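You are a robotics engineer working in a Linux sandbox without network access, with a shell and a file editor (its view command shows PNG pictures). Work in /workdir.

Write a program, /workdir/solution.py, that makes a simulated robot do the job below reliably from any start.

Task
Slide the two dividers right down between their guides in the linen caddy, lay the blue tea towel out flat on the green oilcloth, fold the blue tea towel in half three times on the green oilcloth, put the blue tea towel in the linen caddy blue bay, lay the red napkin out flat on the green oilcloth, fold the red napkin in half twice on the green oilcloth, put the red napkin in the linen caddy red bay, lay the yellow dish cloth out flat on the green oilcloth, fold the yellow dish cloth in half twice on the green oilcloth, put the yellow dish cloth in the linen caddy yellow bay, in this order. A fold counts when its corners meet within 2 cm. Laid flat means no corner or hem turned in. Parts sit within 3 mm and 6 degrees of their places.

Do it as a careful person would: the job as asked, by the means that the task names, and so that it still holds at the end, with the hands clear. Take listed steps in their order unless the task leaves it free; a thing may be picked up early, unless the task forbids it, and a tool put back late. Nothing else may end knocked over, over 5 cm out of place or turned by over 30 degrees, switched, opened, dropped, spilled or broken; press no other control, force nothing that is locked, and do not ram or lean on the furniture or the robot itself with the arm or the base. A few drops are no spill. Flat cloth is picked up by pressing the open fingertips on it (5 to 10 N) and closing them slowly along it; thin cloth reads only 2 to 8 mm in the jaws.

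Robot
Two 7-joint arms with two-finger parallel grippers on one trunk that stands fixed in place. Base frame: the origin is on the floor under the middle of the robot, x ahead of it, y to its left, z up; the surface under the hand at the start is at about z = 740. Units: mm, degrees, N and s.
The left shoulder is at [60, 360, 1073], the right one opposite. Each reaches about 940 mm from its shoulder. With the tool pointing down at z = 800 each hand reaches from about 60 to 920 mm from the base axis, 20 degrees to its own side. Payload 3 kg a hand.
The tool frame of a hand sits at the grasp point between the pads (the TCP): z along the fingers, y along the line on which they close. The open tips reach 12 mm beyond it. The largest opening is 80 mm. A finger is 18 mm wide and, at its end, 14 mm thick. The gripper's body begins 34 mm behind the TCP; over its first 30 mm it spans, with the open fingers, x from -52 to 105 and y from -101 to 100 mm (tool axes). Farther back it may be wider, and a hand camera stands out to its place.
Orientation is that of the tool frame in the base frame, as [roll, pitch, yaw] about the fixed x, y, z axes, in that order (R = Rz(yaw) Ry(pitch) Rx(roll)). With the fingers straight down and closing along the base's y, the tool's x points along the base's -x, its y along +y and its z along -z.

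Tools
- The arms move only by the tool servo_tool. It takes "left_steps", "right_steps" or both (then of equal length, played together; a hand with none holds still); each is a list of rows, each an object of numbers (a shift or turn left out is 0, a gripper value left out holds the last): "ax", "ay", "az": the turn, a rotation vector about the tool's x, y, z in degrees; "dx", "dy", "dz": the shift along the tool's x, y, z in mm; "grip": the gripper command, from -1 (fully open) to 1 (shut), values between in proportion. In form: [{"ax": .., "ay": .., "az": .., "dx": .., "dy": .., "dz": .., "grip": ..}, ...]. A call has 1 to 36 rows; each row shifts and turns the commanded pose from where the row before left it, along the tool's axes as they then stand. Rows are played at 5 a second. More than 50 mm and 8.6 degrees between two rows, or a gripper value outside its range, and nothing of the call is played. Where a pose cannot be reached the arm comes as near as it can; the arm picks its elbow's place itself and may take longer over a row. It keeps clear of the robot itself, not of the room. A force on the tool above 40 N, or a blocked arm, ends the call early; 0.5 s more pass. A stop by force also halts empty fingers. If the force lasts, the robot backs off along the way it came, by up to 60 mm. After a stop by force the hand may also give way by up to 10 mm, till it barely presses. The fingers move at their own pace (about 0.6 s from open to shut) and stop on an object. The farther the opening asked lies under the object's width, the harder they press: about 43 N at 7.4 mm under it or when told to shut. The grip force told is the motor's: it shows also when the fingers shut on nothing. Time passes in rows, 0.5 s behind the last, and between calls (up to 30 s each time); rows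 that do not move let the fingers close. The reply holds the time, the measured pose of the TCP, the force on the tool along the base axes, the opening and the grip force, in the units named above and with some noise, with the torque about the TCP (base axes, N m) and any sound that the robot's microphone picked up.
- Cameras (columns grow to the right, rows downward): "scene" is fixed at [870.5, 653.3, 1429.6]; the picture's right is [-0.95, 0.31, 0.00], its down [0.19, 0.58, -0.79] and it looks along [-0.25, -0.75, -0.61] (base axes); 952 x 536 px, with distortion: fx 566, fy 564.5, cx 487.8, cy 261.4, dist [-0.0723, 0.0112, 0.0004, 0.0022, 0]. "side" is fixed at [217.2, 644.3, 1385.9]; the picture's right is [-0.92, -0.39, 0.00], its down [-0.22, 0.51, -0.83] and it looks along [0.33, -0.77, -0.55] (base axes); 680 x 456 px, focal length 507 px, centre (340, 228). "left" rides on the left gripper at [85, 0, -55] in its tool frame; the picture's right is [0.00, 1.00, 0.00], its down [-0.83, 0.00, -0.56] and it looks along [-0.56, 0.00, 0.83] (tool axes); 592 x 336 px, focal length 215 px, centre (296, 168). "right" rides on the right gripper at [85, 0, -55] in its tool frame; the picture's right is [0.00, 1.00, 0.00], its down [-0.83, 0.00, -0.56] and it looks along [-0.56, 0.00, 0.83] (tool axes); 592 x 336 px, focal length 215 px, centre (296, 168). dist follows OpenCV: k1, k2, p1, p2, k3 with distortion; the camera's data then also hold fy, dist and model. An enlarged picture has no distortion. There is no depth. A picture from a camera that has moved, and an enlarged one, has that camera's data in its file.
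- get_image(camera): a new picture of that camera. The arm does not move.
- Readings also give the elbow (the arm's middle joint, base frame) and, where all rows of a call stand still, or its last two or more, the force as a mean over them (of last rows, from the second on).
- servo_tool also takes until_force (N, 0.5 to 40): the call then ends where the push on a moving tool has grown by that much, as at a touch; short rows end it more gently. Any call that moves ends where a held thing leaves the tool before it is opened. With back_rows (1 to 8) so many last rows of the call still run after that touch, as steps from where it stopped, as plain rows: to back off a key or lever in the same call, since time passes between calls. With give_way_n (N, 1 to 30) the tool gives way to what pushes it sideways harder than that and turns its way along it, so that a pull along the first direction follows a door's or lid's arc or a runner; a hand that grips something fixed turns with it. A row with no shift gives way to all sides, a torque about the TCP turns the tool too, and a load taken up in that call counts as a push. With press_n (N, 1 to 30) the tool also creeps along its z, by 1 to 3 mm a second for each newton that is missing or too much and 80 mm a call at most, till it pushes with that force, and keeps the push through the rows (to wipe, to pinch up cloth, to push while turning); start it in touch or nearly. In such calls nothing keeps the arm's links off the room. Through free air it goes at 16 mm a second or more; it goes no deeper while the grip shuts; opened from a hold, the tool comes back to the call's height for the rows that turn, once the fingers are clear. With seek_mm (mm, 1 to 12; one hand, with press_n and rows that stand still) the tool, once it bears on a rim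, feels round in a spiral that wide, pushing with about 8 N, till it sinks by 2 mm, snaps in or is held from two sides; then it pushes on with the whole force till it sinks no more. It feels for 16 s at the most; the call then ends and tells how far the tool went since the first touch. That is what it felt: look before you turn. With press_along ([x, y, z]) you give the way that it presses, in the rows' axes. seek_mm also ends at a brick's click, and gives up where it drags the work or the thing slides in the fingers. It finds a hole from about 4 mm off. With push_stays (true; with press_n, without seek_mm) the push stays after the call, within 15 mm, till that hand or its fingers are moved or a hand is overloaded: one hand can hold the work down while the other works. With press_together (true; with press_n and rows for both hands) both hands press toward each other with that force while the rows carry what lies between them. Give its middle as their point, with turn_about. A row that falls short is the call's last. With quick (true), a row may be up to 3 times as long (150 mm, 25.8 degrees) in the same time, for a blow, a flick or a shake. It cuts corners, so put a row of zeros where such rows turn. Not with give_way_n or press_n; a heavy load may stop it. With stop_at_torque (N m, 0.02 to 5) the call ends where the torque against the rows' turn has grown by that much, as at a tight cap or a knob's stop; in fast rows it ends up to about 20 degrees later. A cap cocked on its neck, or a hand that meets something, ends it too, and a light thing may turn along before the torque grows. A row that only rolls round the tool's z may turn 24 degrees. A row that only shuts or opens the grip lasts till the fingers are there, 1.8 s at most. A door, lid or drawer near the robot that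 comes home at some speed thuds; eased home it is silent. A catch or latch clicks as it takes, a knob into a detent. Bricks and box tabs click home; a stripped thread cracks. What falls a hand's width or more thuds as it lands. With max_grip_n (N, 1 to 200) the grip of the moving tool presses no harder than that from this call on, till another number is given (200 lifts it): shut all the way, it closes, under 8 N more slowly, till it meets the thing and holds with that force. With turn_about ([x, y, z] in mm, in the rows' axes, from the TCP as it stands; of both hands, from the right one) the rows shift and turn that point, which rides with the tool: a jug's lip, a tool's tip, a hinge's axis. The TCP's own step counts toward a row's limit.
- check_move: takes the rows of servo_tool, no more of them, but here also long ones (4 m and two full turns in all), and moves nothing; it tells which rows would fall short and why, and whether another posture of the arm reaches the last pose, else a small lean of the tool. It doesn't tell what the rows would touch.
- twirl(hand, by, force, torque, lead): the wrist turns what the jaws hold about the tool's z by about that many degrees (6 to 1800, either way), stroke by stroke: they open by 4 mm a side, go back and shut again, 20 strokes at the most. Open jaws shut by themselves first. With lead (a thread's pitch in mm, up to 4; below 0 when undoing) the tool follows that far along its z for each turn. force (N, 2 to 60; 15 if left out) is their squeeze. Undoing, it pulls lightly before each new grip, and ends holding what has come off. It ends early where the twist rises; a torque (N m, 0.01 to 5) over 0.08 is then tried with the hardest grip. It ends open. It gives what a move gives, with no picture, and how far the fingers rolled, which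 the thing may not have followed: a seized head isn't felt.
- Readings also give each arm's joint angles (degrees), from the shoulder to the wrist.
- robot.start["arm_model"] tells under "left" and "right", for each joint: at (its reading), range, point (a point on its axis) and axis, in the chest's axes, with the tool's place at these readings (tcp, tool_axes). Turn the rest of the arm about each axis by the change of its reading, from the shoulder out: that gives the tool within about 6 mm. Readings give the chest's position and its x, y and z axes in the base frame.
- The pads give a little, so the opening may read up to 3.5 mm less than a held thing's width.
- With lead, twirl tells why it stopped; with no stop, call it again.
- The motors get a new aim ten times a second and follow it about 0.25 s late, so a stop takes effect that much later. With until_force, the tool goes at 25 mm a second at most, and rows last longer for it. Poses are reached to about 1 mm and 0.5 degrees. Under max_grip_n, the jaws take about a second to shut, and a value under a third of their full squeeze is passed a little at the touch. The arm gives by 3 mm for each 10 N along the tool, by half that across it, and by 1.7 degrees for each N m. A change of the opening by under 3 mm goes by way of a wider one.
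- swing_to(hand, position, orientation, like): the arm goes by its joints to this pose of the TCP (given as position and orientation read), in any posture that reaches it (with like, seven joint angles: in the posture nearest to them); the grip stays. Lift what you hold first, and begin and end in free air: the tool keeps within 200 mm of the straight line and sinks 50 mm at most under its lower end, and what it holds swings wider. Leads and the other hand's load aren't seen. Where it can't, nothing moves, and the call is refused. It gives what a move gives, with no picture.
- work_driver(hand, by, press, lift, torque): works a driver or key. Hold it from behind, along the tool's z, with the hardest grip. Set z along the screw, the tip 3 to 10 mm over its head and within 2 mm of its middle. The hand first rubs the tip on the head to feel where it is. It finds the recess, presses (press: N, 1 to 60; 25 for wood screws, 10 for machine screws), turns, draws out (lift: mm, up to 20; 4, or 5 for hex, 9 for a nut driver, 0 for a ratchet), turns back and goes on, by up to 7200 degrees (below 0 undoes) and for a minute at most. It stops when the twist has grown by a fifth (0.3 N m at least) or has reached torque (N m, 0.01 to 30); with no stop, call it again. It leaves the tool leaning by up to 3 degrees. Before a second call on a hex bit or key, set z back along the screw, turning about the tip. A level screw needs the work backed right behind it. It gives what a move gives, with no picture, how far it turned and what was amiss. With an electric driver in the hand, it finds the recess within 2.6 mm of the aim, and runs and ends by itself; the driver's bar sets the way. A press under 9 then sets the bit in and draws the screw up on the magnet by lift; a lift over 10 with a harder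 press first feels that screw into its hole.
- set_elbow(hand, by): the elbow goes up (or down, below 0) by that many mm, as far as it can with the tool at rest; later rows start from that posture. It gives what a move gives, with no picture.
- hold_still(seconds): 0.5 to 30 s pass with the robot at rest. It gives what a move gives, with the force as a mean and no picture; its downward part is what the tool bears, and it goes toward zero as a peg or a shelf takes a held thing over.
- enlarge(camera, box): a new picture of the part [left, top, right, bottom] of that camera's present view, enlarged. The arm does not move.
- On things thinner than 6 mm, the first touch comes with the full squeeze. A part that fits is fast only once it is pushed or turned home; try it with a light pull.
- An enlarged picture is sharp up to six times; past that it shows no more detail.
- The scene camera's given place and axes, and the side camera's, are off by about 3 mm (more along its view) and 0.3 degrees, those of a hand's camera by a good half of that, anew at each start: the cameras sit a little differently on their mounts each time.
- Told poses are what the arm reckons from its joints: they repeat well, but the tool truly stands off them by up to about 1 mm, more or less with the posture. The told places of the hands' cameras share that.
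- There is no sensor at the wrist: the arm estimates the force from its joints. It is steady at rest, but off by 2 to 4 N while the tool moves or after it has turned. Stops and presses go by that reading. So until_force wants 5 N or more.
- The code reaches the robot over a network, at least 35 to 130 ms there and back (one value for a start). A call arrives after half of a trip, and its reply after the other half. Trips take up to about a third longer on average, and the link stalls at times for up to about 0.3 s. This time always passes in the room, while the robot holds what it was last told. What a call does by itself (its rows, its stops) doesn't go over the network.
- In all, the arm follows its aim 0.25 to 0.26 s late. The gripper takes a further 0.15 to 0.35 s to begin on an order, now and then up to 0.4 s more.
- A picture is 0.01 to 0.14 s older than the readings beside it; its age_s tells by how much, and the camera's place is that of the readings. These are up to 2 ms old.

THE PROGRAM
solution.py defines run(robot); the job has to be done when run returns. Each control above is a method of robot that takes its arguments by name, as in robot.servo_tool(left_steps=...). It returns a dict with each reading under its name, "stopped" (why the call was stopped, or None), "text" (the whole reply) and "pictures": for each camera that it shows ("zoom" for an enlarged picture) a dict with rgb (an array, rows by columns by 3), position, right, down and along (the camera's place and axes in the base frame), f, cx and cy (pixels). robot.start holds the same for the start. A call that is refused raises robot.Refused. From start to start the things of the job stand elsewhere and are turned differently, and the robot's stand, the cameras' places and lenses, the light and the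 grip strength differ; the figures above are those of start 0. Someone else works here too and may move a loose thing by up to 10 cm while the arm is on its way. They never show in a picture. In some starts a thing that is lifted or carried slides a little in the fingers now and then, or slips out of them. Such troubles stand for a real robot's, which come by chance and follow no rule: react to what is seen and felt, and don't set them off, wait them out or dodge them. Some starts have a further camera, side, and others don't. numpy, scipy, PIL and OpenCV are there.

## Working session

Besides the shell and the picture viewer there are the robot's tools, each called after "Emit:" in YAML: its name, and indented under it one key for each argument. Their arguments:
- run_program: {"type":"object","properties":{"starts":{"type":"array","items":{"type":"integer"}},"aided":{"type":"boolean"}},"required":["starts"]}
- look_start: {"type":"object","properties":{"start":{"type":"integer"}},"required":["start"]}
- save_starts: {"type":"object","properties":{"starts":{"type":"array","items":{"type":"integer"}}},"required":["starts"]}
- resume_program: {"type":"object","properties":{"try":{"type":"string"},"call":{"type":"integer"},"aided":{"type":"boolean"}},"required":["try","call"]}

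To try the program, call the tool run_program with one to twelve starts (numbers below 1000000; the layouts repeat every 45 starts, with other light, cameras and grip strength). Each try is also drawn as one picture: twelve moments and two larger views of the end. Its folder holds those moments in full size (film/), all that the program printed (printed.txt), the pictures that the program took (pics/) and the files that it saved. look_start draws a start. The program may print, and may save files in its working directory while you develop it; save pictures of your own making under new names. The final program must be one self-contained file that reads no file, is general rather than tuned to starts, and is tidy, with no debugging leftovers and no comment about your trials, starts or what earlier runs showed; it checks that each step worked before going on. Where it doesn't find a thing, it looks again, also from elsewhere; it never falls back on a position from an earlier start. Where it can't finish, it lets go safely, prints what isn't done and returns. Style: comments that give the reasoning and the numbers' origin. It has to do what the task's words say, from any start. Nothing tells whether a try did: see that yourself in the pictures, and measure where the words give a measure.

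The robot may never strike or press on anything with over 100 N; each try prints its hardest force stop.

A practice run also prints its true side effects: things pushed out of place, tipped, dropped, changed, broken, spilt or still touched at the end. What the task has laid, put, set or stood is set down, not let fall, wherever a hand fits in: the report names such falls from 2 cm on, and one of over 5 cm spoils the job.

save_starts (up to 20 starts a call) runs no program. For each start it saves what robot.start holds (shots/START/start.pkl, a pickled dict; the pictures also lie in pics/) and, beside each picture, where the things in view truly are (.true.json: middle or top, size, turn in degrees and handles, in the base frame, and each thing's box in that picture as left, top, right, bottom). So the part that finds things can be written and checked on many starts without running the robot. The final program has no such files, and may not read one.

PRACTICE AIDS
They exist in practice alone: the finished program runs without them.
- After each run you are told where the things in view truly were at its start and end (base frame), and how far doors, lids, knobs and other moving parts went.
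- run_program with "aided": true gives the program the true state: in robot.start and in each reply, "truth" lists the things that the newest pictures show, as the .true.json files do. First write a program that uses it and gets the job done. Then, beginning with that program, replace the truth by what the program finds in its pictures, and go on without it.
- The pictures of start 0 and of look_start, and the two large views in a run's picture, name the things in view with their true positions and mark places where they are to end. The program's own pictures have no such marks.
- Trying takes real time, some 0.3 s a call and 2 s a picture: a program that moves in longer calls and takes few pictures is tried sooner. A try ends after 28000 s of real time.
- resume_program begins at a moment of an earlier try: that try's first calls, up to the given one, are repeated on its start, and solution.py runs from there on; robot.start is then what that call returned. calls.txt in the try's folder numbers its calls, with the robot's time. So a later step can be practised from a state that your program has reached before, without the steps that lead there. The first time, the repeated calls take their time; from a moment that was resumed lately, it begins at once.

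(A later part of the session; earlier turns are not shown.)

```bash
cd /workdir && for s in 34 37 8 7 27; do echo "== $s"; grep -v -E "elbow|bay |plate" runs/048_start$s/log.txt | cut -c1-175 | sed 's/ r=[0-9]*//' | head -22; done
```

```text
== 34
[6 t=3] oil [475. -89.] [200.2 234. ] {'left': array([-0.2, -0.3], dtype=float32), 'right': array([-0.4, -0.2], dtype=float32)} edge -213.25
[9 t=8] slots [(array([ -23.5, -354.7]), 89.58), (array([ 144., -356.]), 89.58)] -250.8
[13 t=12] pull [-0. -0.]
[23 t=24] aim 1 [[60.0, 0.15], [32.0, 0.21], [74.9, 0.15]] w5.59 bare17.67 [[619.3, -502.47], [619.34, -432.47], [618.38, -528.82]]
[24 t=26] STOP servo_tool row 2 (right hand): the held thing left the tool [502, 290, 1137] [13, -5, -5, 112, 3, 96, 8] [654, -440, 829] [-20, 30, 13, 116, -11, 35, -90]
[24 t=26] FIT stopped in row 2 (right hand): the held thing left the tool; the commanded pose is now the measured one
[39 t=40] FIT the dividers were not found
[53 t=54] FIT the dividers were not found
[66 t=66] FIT the dividers were not found
[80 t=83] FIT the dividers were not found
[94 t=96] FIT the dividers were not found
[107 t=106] FIT the dividers were not found
[121 t=119] FIT the dividers were not found
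[134 t=131] FIT the dividers were not found
[147 t=143] FIT the dividers were not found
[147 t=143] Traceback (most recent call last):
  File "solution.py", line 1831, in run
    try: main(robot)
         ~~~~^^^^^^^
  File "solution.py", line 1829, in main
    Fitter(b).fit_both(); say('stand',b.stand); b.withdraw()
    ~~~~~~~~~~~~~~~~~~^^
== 37
[6 t=3] oil [471.2 -92. ] [198.8 232.5] {'left': array([-0.2, -0.3], dtype=float32), 'right': array([-0.2, -0.3], dtype=float32)} edge -208.75
[9 t=6] slots [(array([ -17.3, -351.3]), 89.91), (array([ 151.8, -351.6]), 89.91)] -248.62725886873272
[13 t=11] pull [-0.  0.]
[15 t=13] FIT the divider is no longer there
[18 t=16] pull [-0.  0.]
[20 t=18] FIT the divider is no longer there
[23 t=22] pull [-0.  0.]
[25 t=24] FIT the divider is no longer there
[28 t=27] pull [-0.  0.]
[30 t=30] FIT the divider is no longer there
[33 t=33] pull [-0.  0.]
[35 t=35] FIT the divider is no longer there
[38 t=38] pull [-0.  0.]
[48 t=51] aim 1 [[60.0, -0.83], [32.0, -1.05], [82.35, -0.91]] w3.16 bare17.74 [[621.33, -501.05], [621.43, -431.05], [622.96, -528.15]]
[48 t=51] FIT the divider or the caddy has shifted
[49 t=52] STOP servo_tool row 3 (right hand): the held thing left the tool [497, 288, 1136] [5, -6, 2, 113, 3, 96, 8] [588, -440, 843] [-27, 21, 17, 130, -12, 30, -89]
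[49 t=52] FIT stopped in row 3 (right hand): the held thing left the tool; the commanded pose is now the measured one
[64 t=66] FIT the dividers were not found
[78 t=81] FIT the dividers were not found
[91 t=94] FIT the dividers were not found
[91 t=94] Traceback (most recent call last):
  File "solution.py", line 1831, in run
== 8
[3 t=1] oil [520.  -37.8] [198.  233.2] {'left': array([-0.2, -0.3], dtype=float32), 'right': array([-0.2, -0.3], dtype=float32)} edge -213.0
[6 t=4] slots [(array([ -19.5, -359. ]), 89.91), (array([ 149.5, -359.2]), 89.91)] -256.05
[17 t=18] pull [-38.4  21.4]
[19 t=20] pull [-0.  0.]
[29 t=31] aim 1 [[60.0, 1.68], [32.0, 1.64], [79.29, 1.76]] w5.65 bare17.74 [[668.09, -454.49], [668.23, -384.49], [669.38, -480.98]]
[31 t=32] aim -1 [[60.0, 1.68], [32.0, 1.61], [78.97, 1.52]] w5.73 bare17.86 [[668.8, -454.49], [668.98, -384.49], [669.38, -480.81]]
[33 t=36]  down [ 0.6 -0.1  0. ] 0.11866578249440352 5.6
[36 t=39] seated [0.8 1. ]
[39 t=43] pull [-0.  0.]
[50 t=58] aim 1 [[60.0, 2.02], [32.0, 1.98], [75.6, 1.86]] w5.60 bare17.82 [[500.08, -454.24], [500.17, -384.24], [500.37, -481.02]]
[52 t=60] aim -1 [[60.0, 1.9], [32.0, 1.87], [75.72, 1.9]] w5.65 bare17.76 [[500.57, -454.24], [500.72, -384.24], [500.38, -480.92]]
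[54 t=64]  down [ 0.2 -0.6  0.3] -0.07945286300162024 5.6
[57 t=67] seated [1. 7.]
[70 t=85] aim 1 [[60.0, 1.78], [32.0, 1.7], [77.33, 1.86]] w5.64 bare17.82 [[500.22, -454.67], [500.17, -384.67], [500.79, -481.9]]
[72 t=86] aim -1 [[60.0, 1.67], [32.0, 1.66], [77.68, 1.83]] w5.65 bare17.74 [[500.88, -454.67], [500.88, -384.67], [500.79, -481.66]]
[74 t=91]  down [0.1 0.5 0.2] 0.3014347924012526 5.6
[77 t=94] seated [0.8 6.7]
[90 t=110] aim 1 [[60.0, 1.94], [32.0, 1.85], [77.77, 1.78]] w5.73 bare17.83 [[500.19, -455.08], [500.16, -385.08], [500.83, -481.96]]
[92 t=112] aim -1 [[60.0, 1.34], [32.0, 1.32], [77.1, 1.34]] w5.64 bare17.68 [[501.18, -455.08], [501.16, -385.08], [500.83, -481.42]]
[94 t=116]  down [ 0.4  0.5 -0.4] 0.16718630338017704 5.6
[97 t=118] seated [1.5 7.3]
[109 t=135] aim 1 [[60.0, 1.65], [32.0, 1.6], [77.21, 1.49]] w5.68 bare17.82 [[500.39, -454.59], [500.37, -384.59], [500.46, -481.96]]
== 7
[6 t=4] oil [ 520.  -141.5] [197.2 231.8] {'left': array([-0.2, -0.3], dtype=float32), 'right': array([-0.2, -0.3], dtype=float32)} edge -213.25
[9 t=7] slots [(array([ -20., -356.]), 90.0), (array([ 148.5, -356. ]), 90.0)] -252.54993896484376
[13 t=12] pull [-0. -0.]
[23 t=24] aim 1 [[60.0, 1.75], [32.0, 1.7], [76.07, 1.91]] w5.68 bare17.79 [[667.89, -555.0], [667.82, -485.0], [668.5, -581.24]]
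[25 t=26] aim -1 [[60.0, 2.2], [32.0, 2.07], [76.39, 2.12]] w5.72 bare17.89 [[668.01, -555.0], [667.96, -485.0], [668.5, -581.45]]
[27 t=30]  down [ 0.2 -0.5 -0.3] -0.027229386452191306 5.4
[30 t=33] seated [0.9 1.1]
[33 t=36] pull [-0. -0.]
[43 t=49] aim 1 [[60.0, 2.2], [32.0, 2.16], [74.35, 2.28]] w5.59 bare17.85 [[499.8, -555.0], [499.68, -485.0], [500.0, -581.14]]
[45 t=50] aim -1 [[60.0, 1.98], [32.0, 1.98], [74.65, 1.98]] w5.57 bare17.72 [[500.41, -555.0], [500.33, -485.0], [500.0, -581.42]]
[47 t=55]  down [ 0.6 -0.3  0.4] -0.02922177485399402 5.4
[50 t=58] seated [0.9 6.5]
[63 t=77] aim 1 [[60.0, 1.97], [32.0, 1.95], [74.46, 1.89]] w5.72 bare17.76 [[499.69, -553.83], [499.62, -483.83], [499.5, -581.31]]
[65 t=78] aim -1 [[60.0, 1.91], [32.0, 1.94], [74.04, 2.07]] w5.68 bare17.72 [[500.71, -553.83], [500.6, -483.83], [499.5, -581.11]]
[67 t=82]  down [ 0.2  0.6 -0.7] -0.26715468030825207 5.4
[70 t=85] seated [1.5 6.9]
[78 t=97] STOP servo_tool row 9 (right hand): the held thing left the tool [548, 239, 1136] [8, 4, 4, 101, 4, 97, 12] [484, -498, 829] [9, 13, -24, 147, 15, 21, -29]
[78 t=97] FIT stopped in row 9 (right hand): the held thing left the tool; the commanded pose is now the measured one
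[93 t=111] FIT the dividers were not found
[108 t=127] FIT the dividers were not found
[123 t=142] FIT the dividers were not found
[138 t=158] FIT the dividers were not found
== 27
[6 t=4] oil [ 523.  -138.5] [201. 234.] {'left': array([-0.3, -0.3], dtype=float32), 'right': array([-0.3, -0.2], dtype=float32)} edge -212.0
[9 t=8] slots [(array([ -21.5, -353.2]), 90.0), (array([ 148.5, -353.2]), 90.0)] -250.79993896484376
[13 t=13] pull [-0.  0.]
[23 t=26] aim 1 [[60.0, 0.41], [32.0, 0.41], [79.97, 0.25]] w5.73 bare18.00 [[669.87, -549.25], [669.98, -479.25], [671.5, -577.58]]
[25 t=28] aim -1 [[60.0, 0.2], [32.0, 0.22], [80.19, 0.2]] w5.74 bare18.11 [[669.82, -549.25], [669.78, -479.25], [671.5, -577.61]]
[27 t=32]  down [ 0.7 -0.1  0.4] 0.15799487713377403 5.3
[30 t=34] seated [0.6 0.6]
[33 t=37] pull [-0.  0.]
[43 t=49] aim 1 [[60.0, 0.27], [32.0, 0.29], [79.4, 0.27]] w5.73 bare17.94 [[501.8, -549.25], [501.9, -479.25], [501.5, -577.82]]
[45 t=50] aim -1 [[60.0, 0.26], [32.0, 0.28], [79.3, 0.18]] w5.72 bare17.91 [[501.72, -549.25], [501.64, -479.25], [501.5, -577.74]]
[47 t=54]  down [ 0.4 -0.5  0.5] -0.05371687364237232 5.3
[50 t=57] seated [0.3 5.6]
[63 t=75] aim 1 [[60.0, 0.2], [32.0, 0.22], [79.82, 0.36]] w5.74 bare17.96 [[501.93, -549.17], [502.02, -479.17], [501.17, -577.82]]
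[65 t=76] aim -1 [[60.0, 0.27], [32.0, 0.27], [79.52, 0.35]] w5.78 bare17.95 [[502.06, -549.17], [501.96, -479.17], [501.17, -577.37]]
[67 t=80]  down [ 0.  -0.4  0.6] -0.18079091381487444 5.3
[70 t=83] seated [1.4 6.6]
[83 t=100] aim 1 [[60.0, 0.02], [32.0, 0.02], [79.84, -0.06]] w5.75 bare17.97 [[502.02, -549.25], [502.11, -479.25], [501.46, -577.79]]
[85 t=101] aim -1 [[60.0, 0.37], [32.0, 0.39], [79.75, 0.54]] w5.72 bare17.91 [[501.82, -549.26], [501.77, -479.26], [501.46, -577.65]]
[87 t=105]  down [ 0.3 -0.9  0.4] 0.13180691546440926 5.3
[90 t=108] seated [1.4 6.9]
[101 t=123] STOP servo_tool row 3 (right hand): the held thing left the tool [549, 239, 1136] [10, 5, 2, 100, 5, 98, 12] [487, -493, 856] [10, 8, -26, 148, 8, 26, -32]
[101 t=123] FIT stopped in row 3 (right hand): the held thing left the tool; the commanded pose is now the measured one
```

```bash
cd /workdir && for s in 2 5 7 8 12 14 16 21 27 34 37 43; do echo "== $s: $(grep -E "aim 1|down|seated|left the tool|shifted|missed|NOEDGE" runs/048_start$s/log.txt | sed -E 's/^\[[0-9]+ t=([0-9]+) r=[0-9]+\] +/\1:/; s/aim 1.* (w[0-9.]+) .*/\1/; s/down.*\] .*/d/; s/seated //; s/STOP.*left the tool.*/SLIP/; s/FIT stopped.*//; s/FIT the divider or.*/shift/' | tr '\n' ' ' | cut -c1-420)"; done; grep -l "left the tool" runs/*/log.txt | tr '\n' ' '; ls runs/048_start37/*.jpg | tr '\n' ' ' | sed 's/runs.048_start37.//g'; ls runs/048_start8/*a.jpg | head -7 | tr '\n' ' '; grep plate runs/048_start37/log.txt | head -20 | cut -c1-70
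```

```text
== 2: 36:w6.26 42:d 45:[-2.3 -2.4] 62:w6.28 68:d 71:[-1.4  4.2] 90:w6.13 96:d 98:[-1.1  4.7] 117:w6.18 122:d 125:[-1.3  4.8] 142:w6.15 148:d 150:[-2.4  3.5] 
== 5: 24:w5.98 29:d 32:[-0.  -0.1] 47:w5.81 53:d 56:[-0.2  5.5] 76:w5.89 82:d 84:[-0.4  5.4] 104:w5.83 110:d 112:[0.8 0.6] 
== 7: 24:w5.68 30:d 33:[0.9 1.1] 49:w5.59 55:d 58:[0.9 6.5] 77:w5.72 82:d 85:[1.5 6.9] 97:SLIP 97: 
== 8: 31:w5.65 36:d 39:[0.8 1. ] 58:w5.60 64:d 67:[1. 7.] 85:w5.64 91:d 94:[0.8 6.7] 110:w5.73 116:d 118:[1.5 7.3] 135:w5.68 140:d 143:[0.7 6.4] 160:w5.64 163:SLIP 163:d 
== 12: 34:w6.66 40:d 42:[-3.  -3.1] 57:w6.66 63:d 65:[-2.7 -3. ] 
== 14: 34:w5.82 39:d 42:[-0.6 -0.4] 59:w5.88 64:d 67:[-0.2  6. ] 90:w6.00 96:d 99:[-0.3  5.3] 116:w5.91 122:d 124:[0.7 6.5] 143:w6.00 148:d 151:[-1.   4.7] 173:w5.88 178:d 181:[-0.5  5.3] 198:w5.85 203:d 206:[1.  6.7] 231:w5.99 237:d 239:[-0.8  5. ] 256:w5.94 261:d 264:[0.2 6. ] 281:w5.97 286:d 289:[0.6 6.5] 306:w5.91 312:d 314:[-0.8  5. ] 
== 16: 35:w5.93 41:d 44:[0.6 0.4] 60:w5.79 65:d 68:[0.6 0.2] 
== 21: 22:w5.49 28:d 30:[1.9 1.8] 46:w5.57 51:d 54:[2.4 2.3] 
== 27: 26:w5.73 32:d 34:[0.6 0.6] 49:w5.73 54:d 57:[0.3 5.6] 75:w5.74 80:d 83:[1.4 6.6] 100:w5.75 105:d 108:[1.4 6.9] 123:SLIP 123: 
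== 34: 24:w5.59 26:SLIP 26: 
== 37: 51:w3.16 51:shift 52:SLIP 52: 
== 43: 24:w5.87 30:d 32:[0.5 0.7] 49:w5.89 54:d 57:[-0.   5.6] 75:w5.84 80:d 83:[0.4 6.2] 101:w5.86 106:d 109:[0.1 5.7] 127:w5.79 133:d 137:[-0.1  5.7] 155:w3.18 155:shift 
runs/012_start3/log.txt runs/016_start1/log.txt runs/016_start2/log.txt runs/016_start3/log.txt runs/016_start5/log.txt runs/020_start16/log.txt runs/020_start37/log.txt runs/020_start7/log.txt runs/034_start11/log.txt runs/034_start12/log.txt runs/034_start13/log.txt runs/034_start21/log.txt runs/034_start26/log.txt runs/034_start30/log.txt runs/034_start7/log.txt runs/034_start8/log.txt runs/034_start9/log.txt runs/047_start29/log.txt runs/048_start27/log.txt runs/048_start34/log.txt runs/048_start37/log.txt runs/048_start7/log.txt runs/048_start8/log.txt v001_k.jpg v002_d.jpg v003_d.jpg v004_d.jpg v005_d.jpg v006_d.jpg v007_d.jpg v008_d.jpg v009_d.jpg v010_d.jpg v011_d.jpg v012_d.jpg v013_d.jpg v014_a.jpg v015_d.jpg v016_d.jpg v017_d.jpg v018_d.jpg v019_d.jpg v020_d.jpg v021_d.jpg v022_d.jpg v023_d.jpg v024_d.jpg v025_d.jpg v026_d.jpg v027_d.jpg v028_d.jpg v029_d.jpg v030_d.jpg v031_d.jpg v032_d.jpg runs/048_start8/v006_a.jpg runs/048_start8/v007_a.jpg runs/048_start8/v008_a.jpg runs/048_start8/v011_a.jpg runs/048_start8/v012_a.jpg runs/048_start8/v013_a.jpg runs/048_start8/v015_a.jpg [13 t=11 r=14] plate 0.99 [ 775.1 -208.9   83.6]
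[13 t=11 r=14] plate 0.87 [ 725.6 -203.5   82.6]
[15 t=13 r=17] plate 0.73 [ 774.7 -186.3   82.1]
[18 t=16 r=20] plate 0.99 [ 775.  -209.2   83.4]
[18 t=16 r=20] plate 0.84 [ 727.2 -202.4   83.3]
[20 t=18 r=23] plate 0.74 [ 774.4 -187.7   81.9]
[23 t=22 r=27] plate 1.0 [ 775.1 -207.6   83.1]
[23 t=22 r=27] plate 0.85 [ 725.4 -203.7   83.5]
[25 t=24 r=30] plate 0.72 [ 774.6 -187.2   82.3]
[28 t=27 r=33] plate 0.97 [ 775.1 -208.4   83.2]
[28 t=27 r=33] plate 0.79 [ 725.2 -205.4   83.2]
[30 t=30 r=36] plate 0.71 [ 774.8 -184.3   82.5]
[33 t=33 r=39] plate 0.99 [ 776.5 -208.4   84. ]
[33 t=33 r=39] plate 0.8 [ 727.  -200.6   82.9]
[35 t=35 r=43] plate 0.71 [ 774.4 -188.9   82.8]
[38 t=38 r=47] plate 0.97 [ 775.6 -207.1   84. ]
[38 t=38 r=47] plate 0.87 [ 725.9 -202.1   83.9]
[40 t=41 r=50] plate 0.9 [ 771.9 -205.7   81.9]
[53 t=56 r=67] plate 0.93 [ 726.3 -201.3   83.2]
[55 t=57 r=70] plate 0.82 [ 724.4 -196.6   82.1]
```

```bash
cd /workdir && python3 - <<'E'
import cv2,numpy as np,glob
fs=['runs/048_start8/v008_a.jpg','runs/048_start8/v013_a.jpg','runs/048_start37/v003_d.jpg','runs/048_start37/v014_a.jpg',sorted(glob.glob('runs/048_start43/*_a.jpg'))[-1],sorted(glob.glob('runs/048_start34/*_a.jpg'))[-1]]
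ims=[cv2.resize(cv2.imread(f),(592,336)) for f in fs]
cv2.imwrite('view/a.png',np.vstack([np.hstack(ims[i:i+2]) for i in (0,2,4)]))
E
grep -h -B3 -A2 "left the tool" runs/047_start29/log.txt | cut -c1-200; grep -A6 "t=155" runs/048_start43/log.txt | cut -c1-150 | head -12; cat runs/048_start34/calls.txt | sed -n 14,26p | cut -c1-220
```

```text
[10 t=8 r=10] plate 0.81 [ 786.4 -143.8   72.3]
[10 t=8 r=10] pull [-0.  0.]
[12 t=10 r=12] plate 0.89 [ 832.  -160.3   71.9]
[17 t=17 r=17] STOP servo_tool row 2 (right hand): the held thing left the tool [546, 336, 1136] [0, 2, 2, 104, 1, 97, 3] [827, -175, 852] [6, 61, 13, 58, -13, 61, -54]
[17 t=17 r=17] FIT stopped in row 2 (right hand): the held thing left the tool; the commanded pose is now the measured one
[20 t=20 r=20] plate 1.0 [ 832.9 -164.7   72. ]
[20 t=20 r=20] plate 0.86 [ 787.2 -142.5   72.3]
[124 t=155 r=203] aim 1 [[60.0, 0.81], [32.0, 0.29], [79.62, 0.56]] w3.18 bare17.94 [[451.26, -504.24], [451.56, -434.24], [450.15, -532.51]]
[124 t=155 r=203] FIT the divider or the caddy has shifted
[127 t=160 r=207] elbow right [18.3, 11.9, 3.0, 108.3, -0.3, 59.7, 21.7]
[138 t=169 r=216] elbow right [51.4, 7.4, 3.5, 114.4, -0.7, 58.6, 54.9]
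[139 t=169 r=217] FIT the dividers were not found
[146 t=178 r=224] elbow right [28.3, 2.2, -16.8, 121.6, 1.2, 56.3, 11.3]
[153 t=184 r=230] plate 0.48 [373.4 236.2 118.4]
[153 t=184 r=230] FIT the dividers were not found
14 14.5 s servo_tool
15 14.6 s enlarge
16 15.9 s servo_tool
17 17.8 s servo_tool
18 19.0 s servo_tool
19 19.9 s servo_tool
20 21.1 s servo_tool
21 23.0 s servo_tool
22 24.0 s servo_tool
23 24.1 s get_image
24 25.5 s servo_tool
25 27.0 s servo_tool
26 28.8 s servo_tool
```

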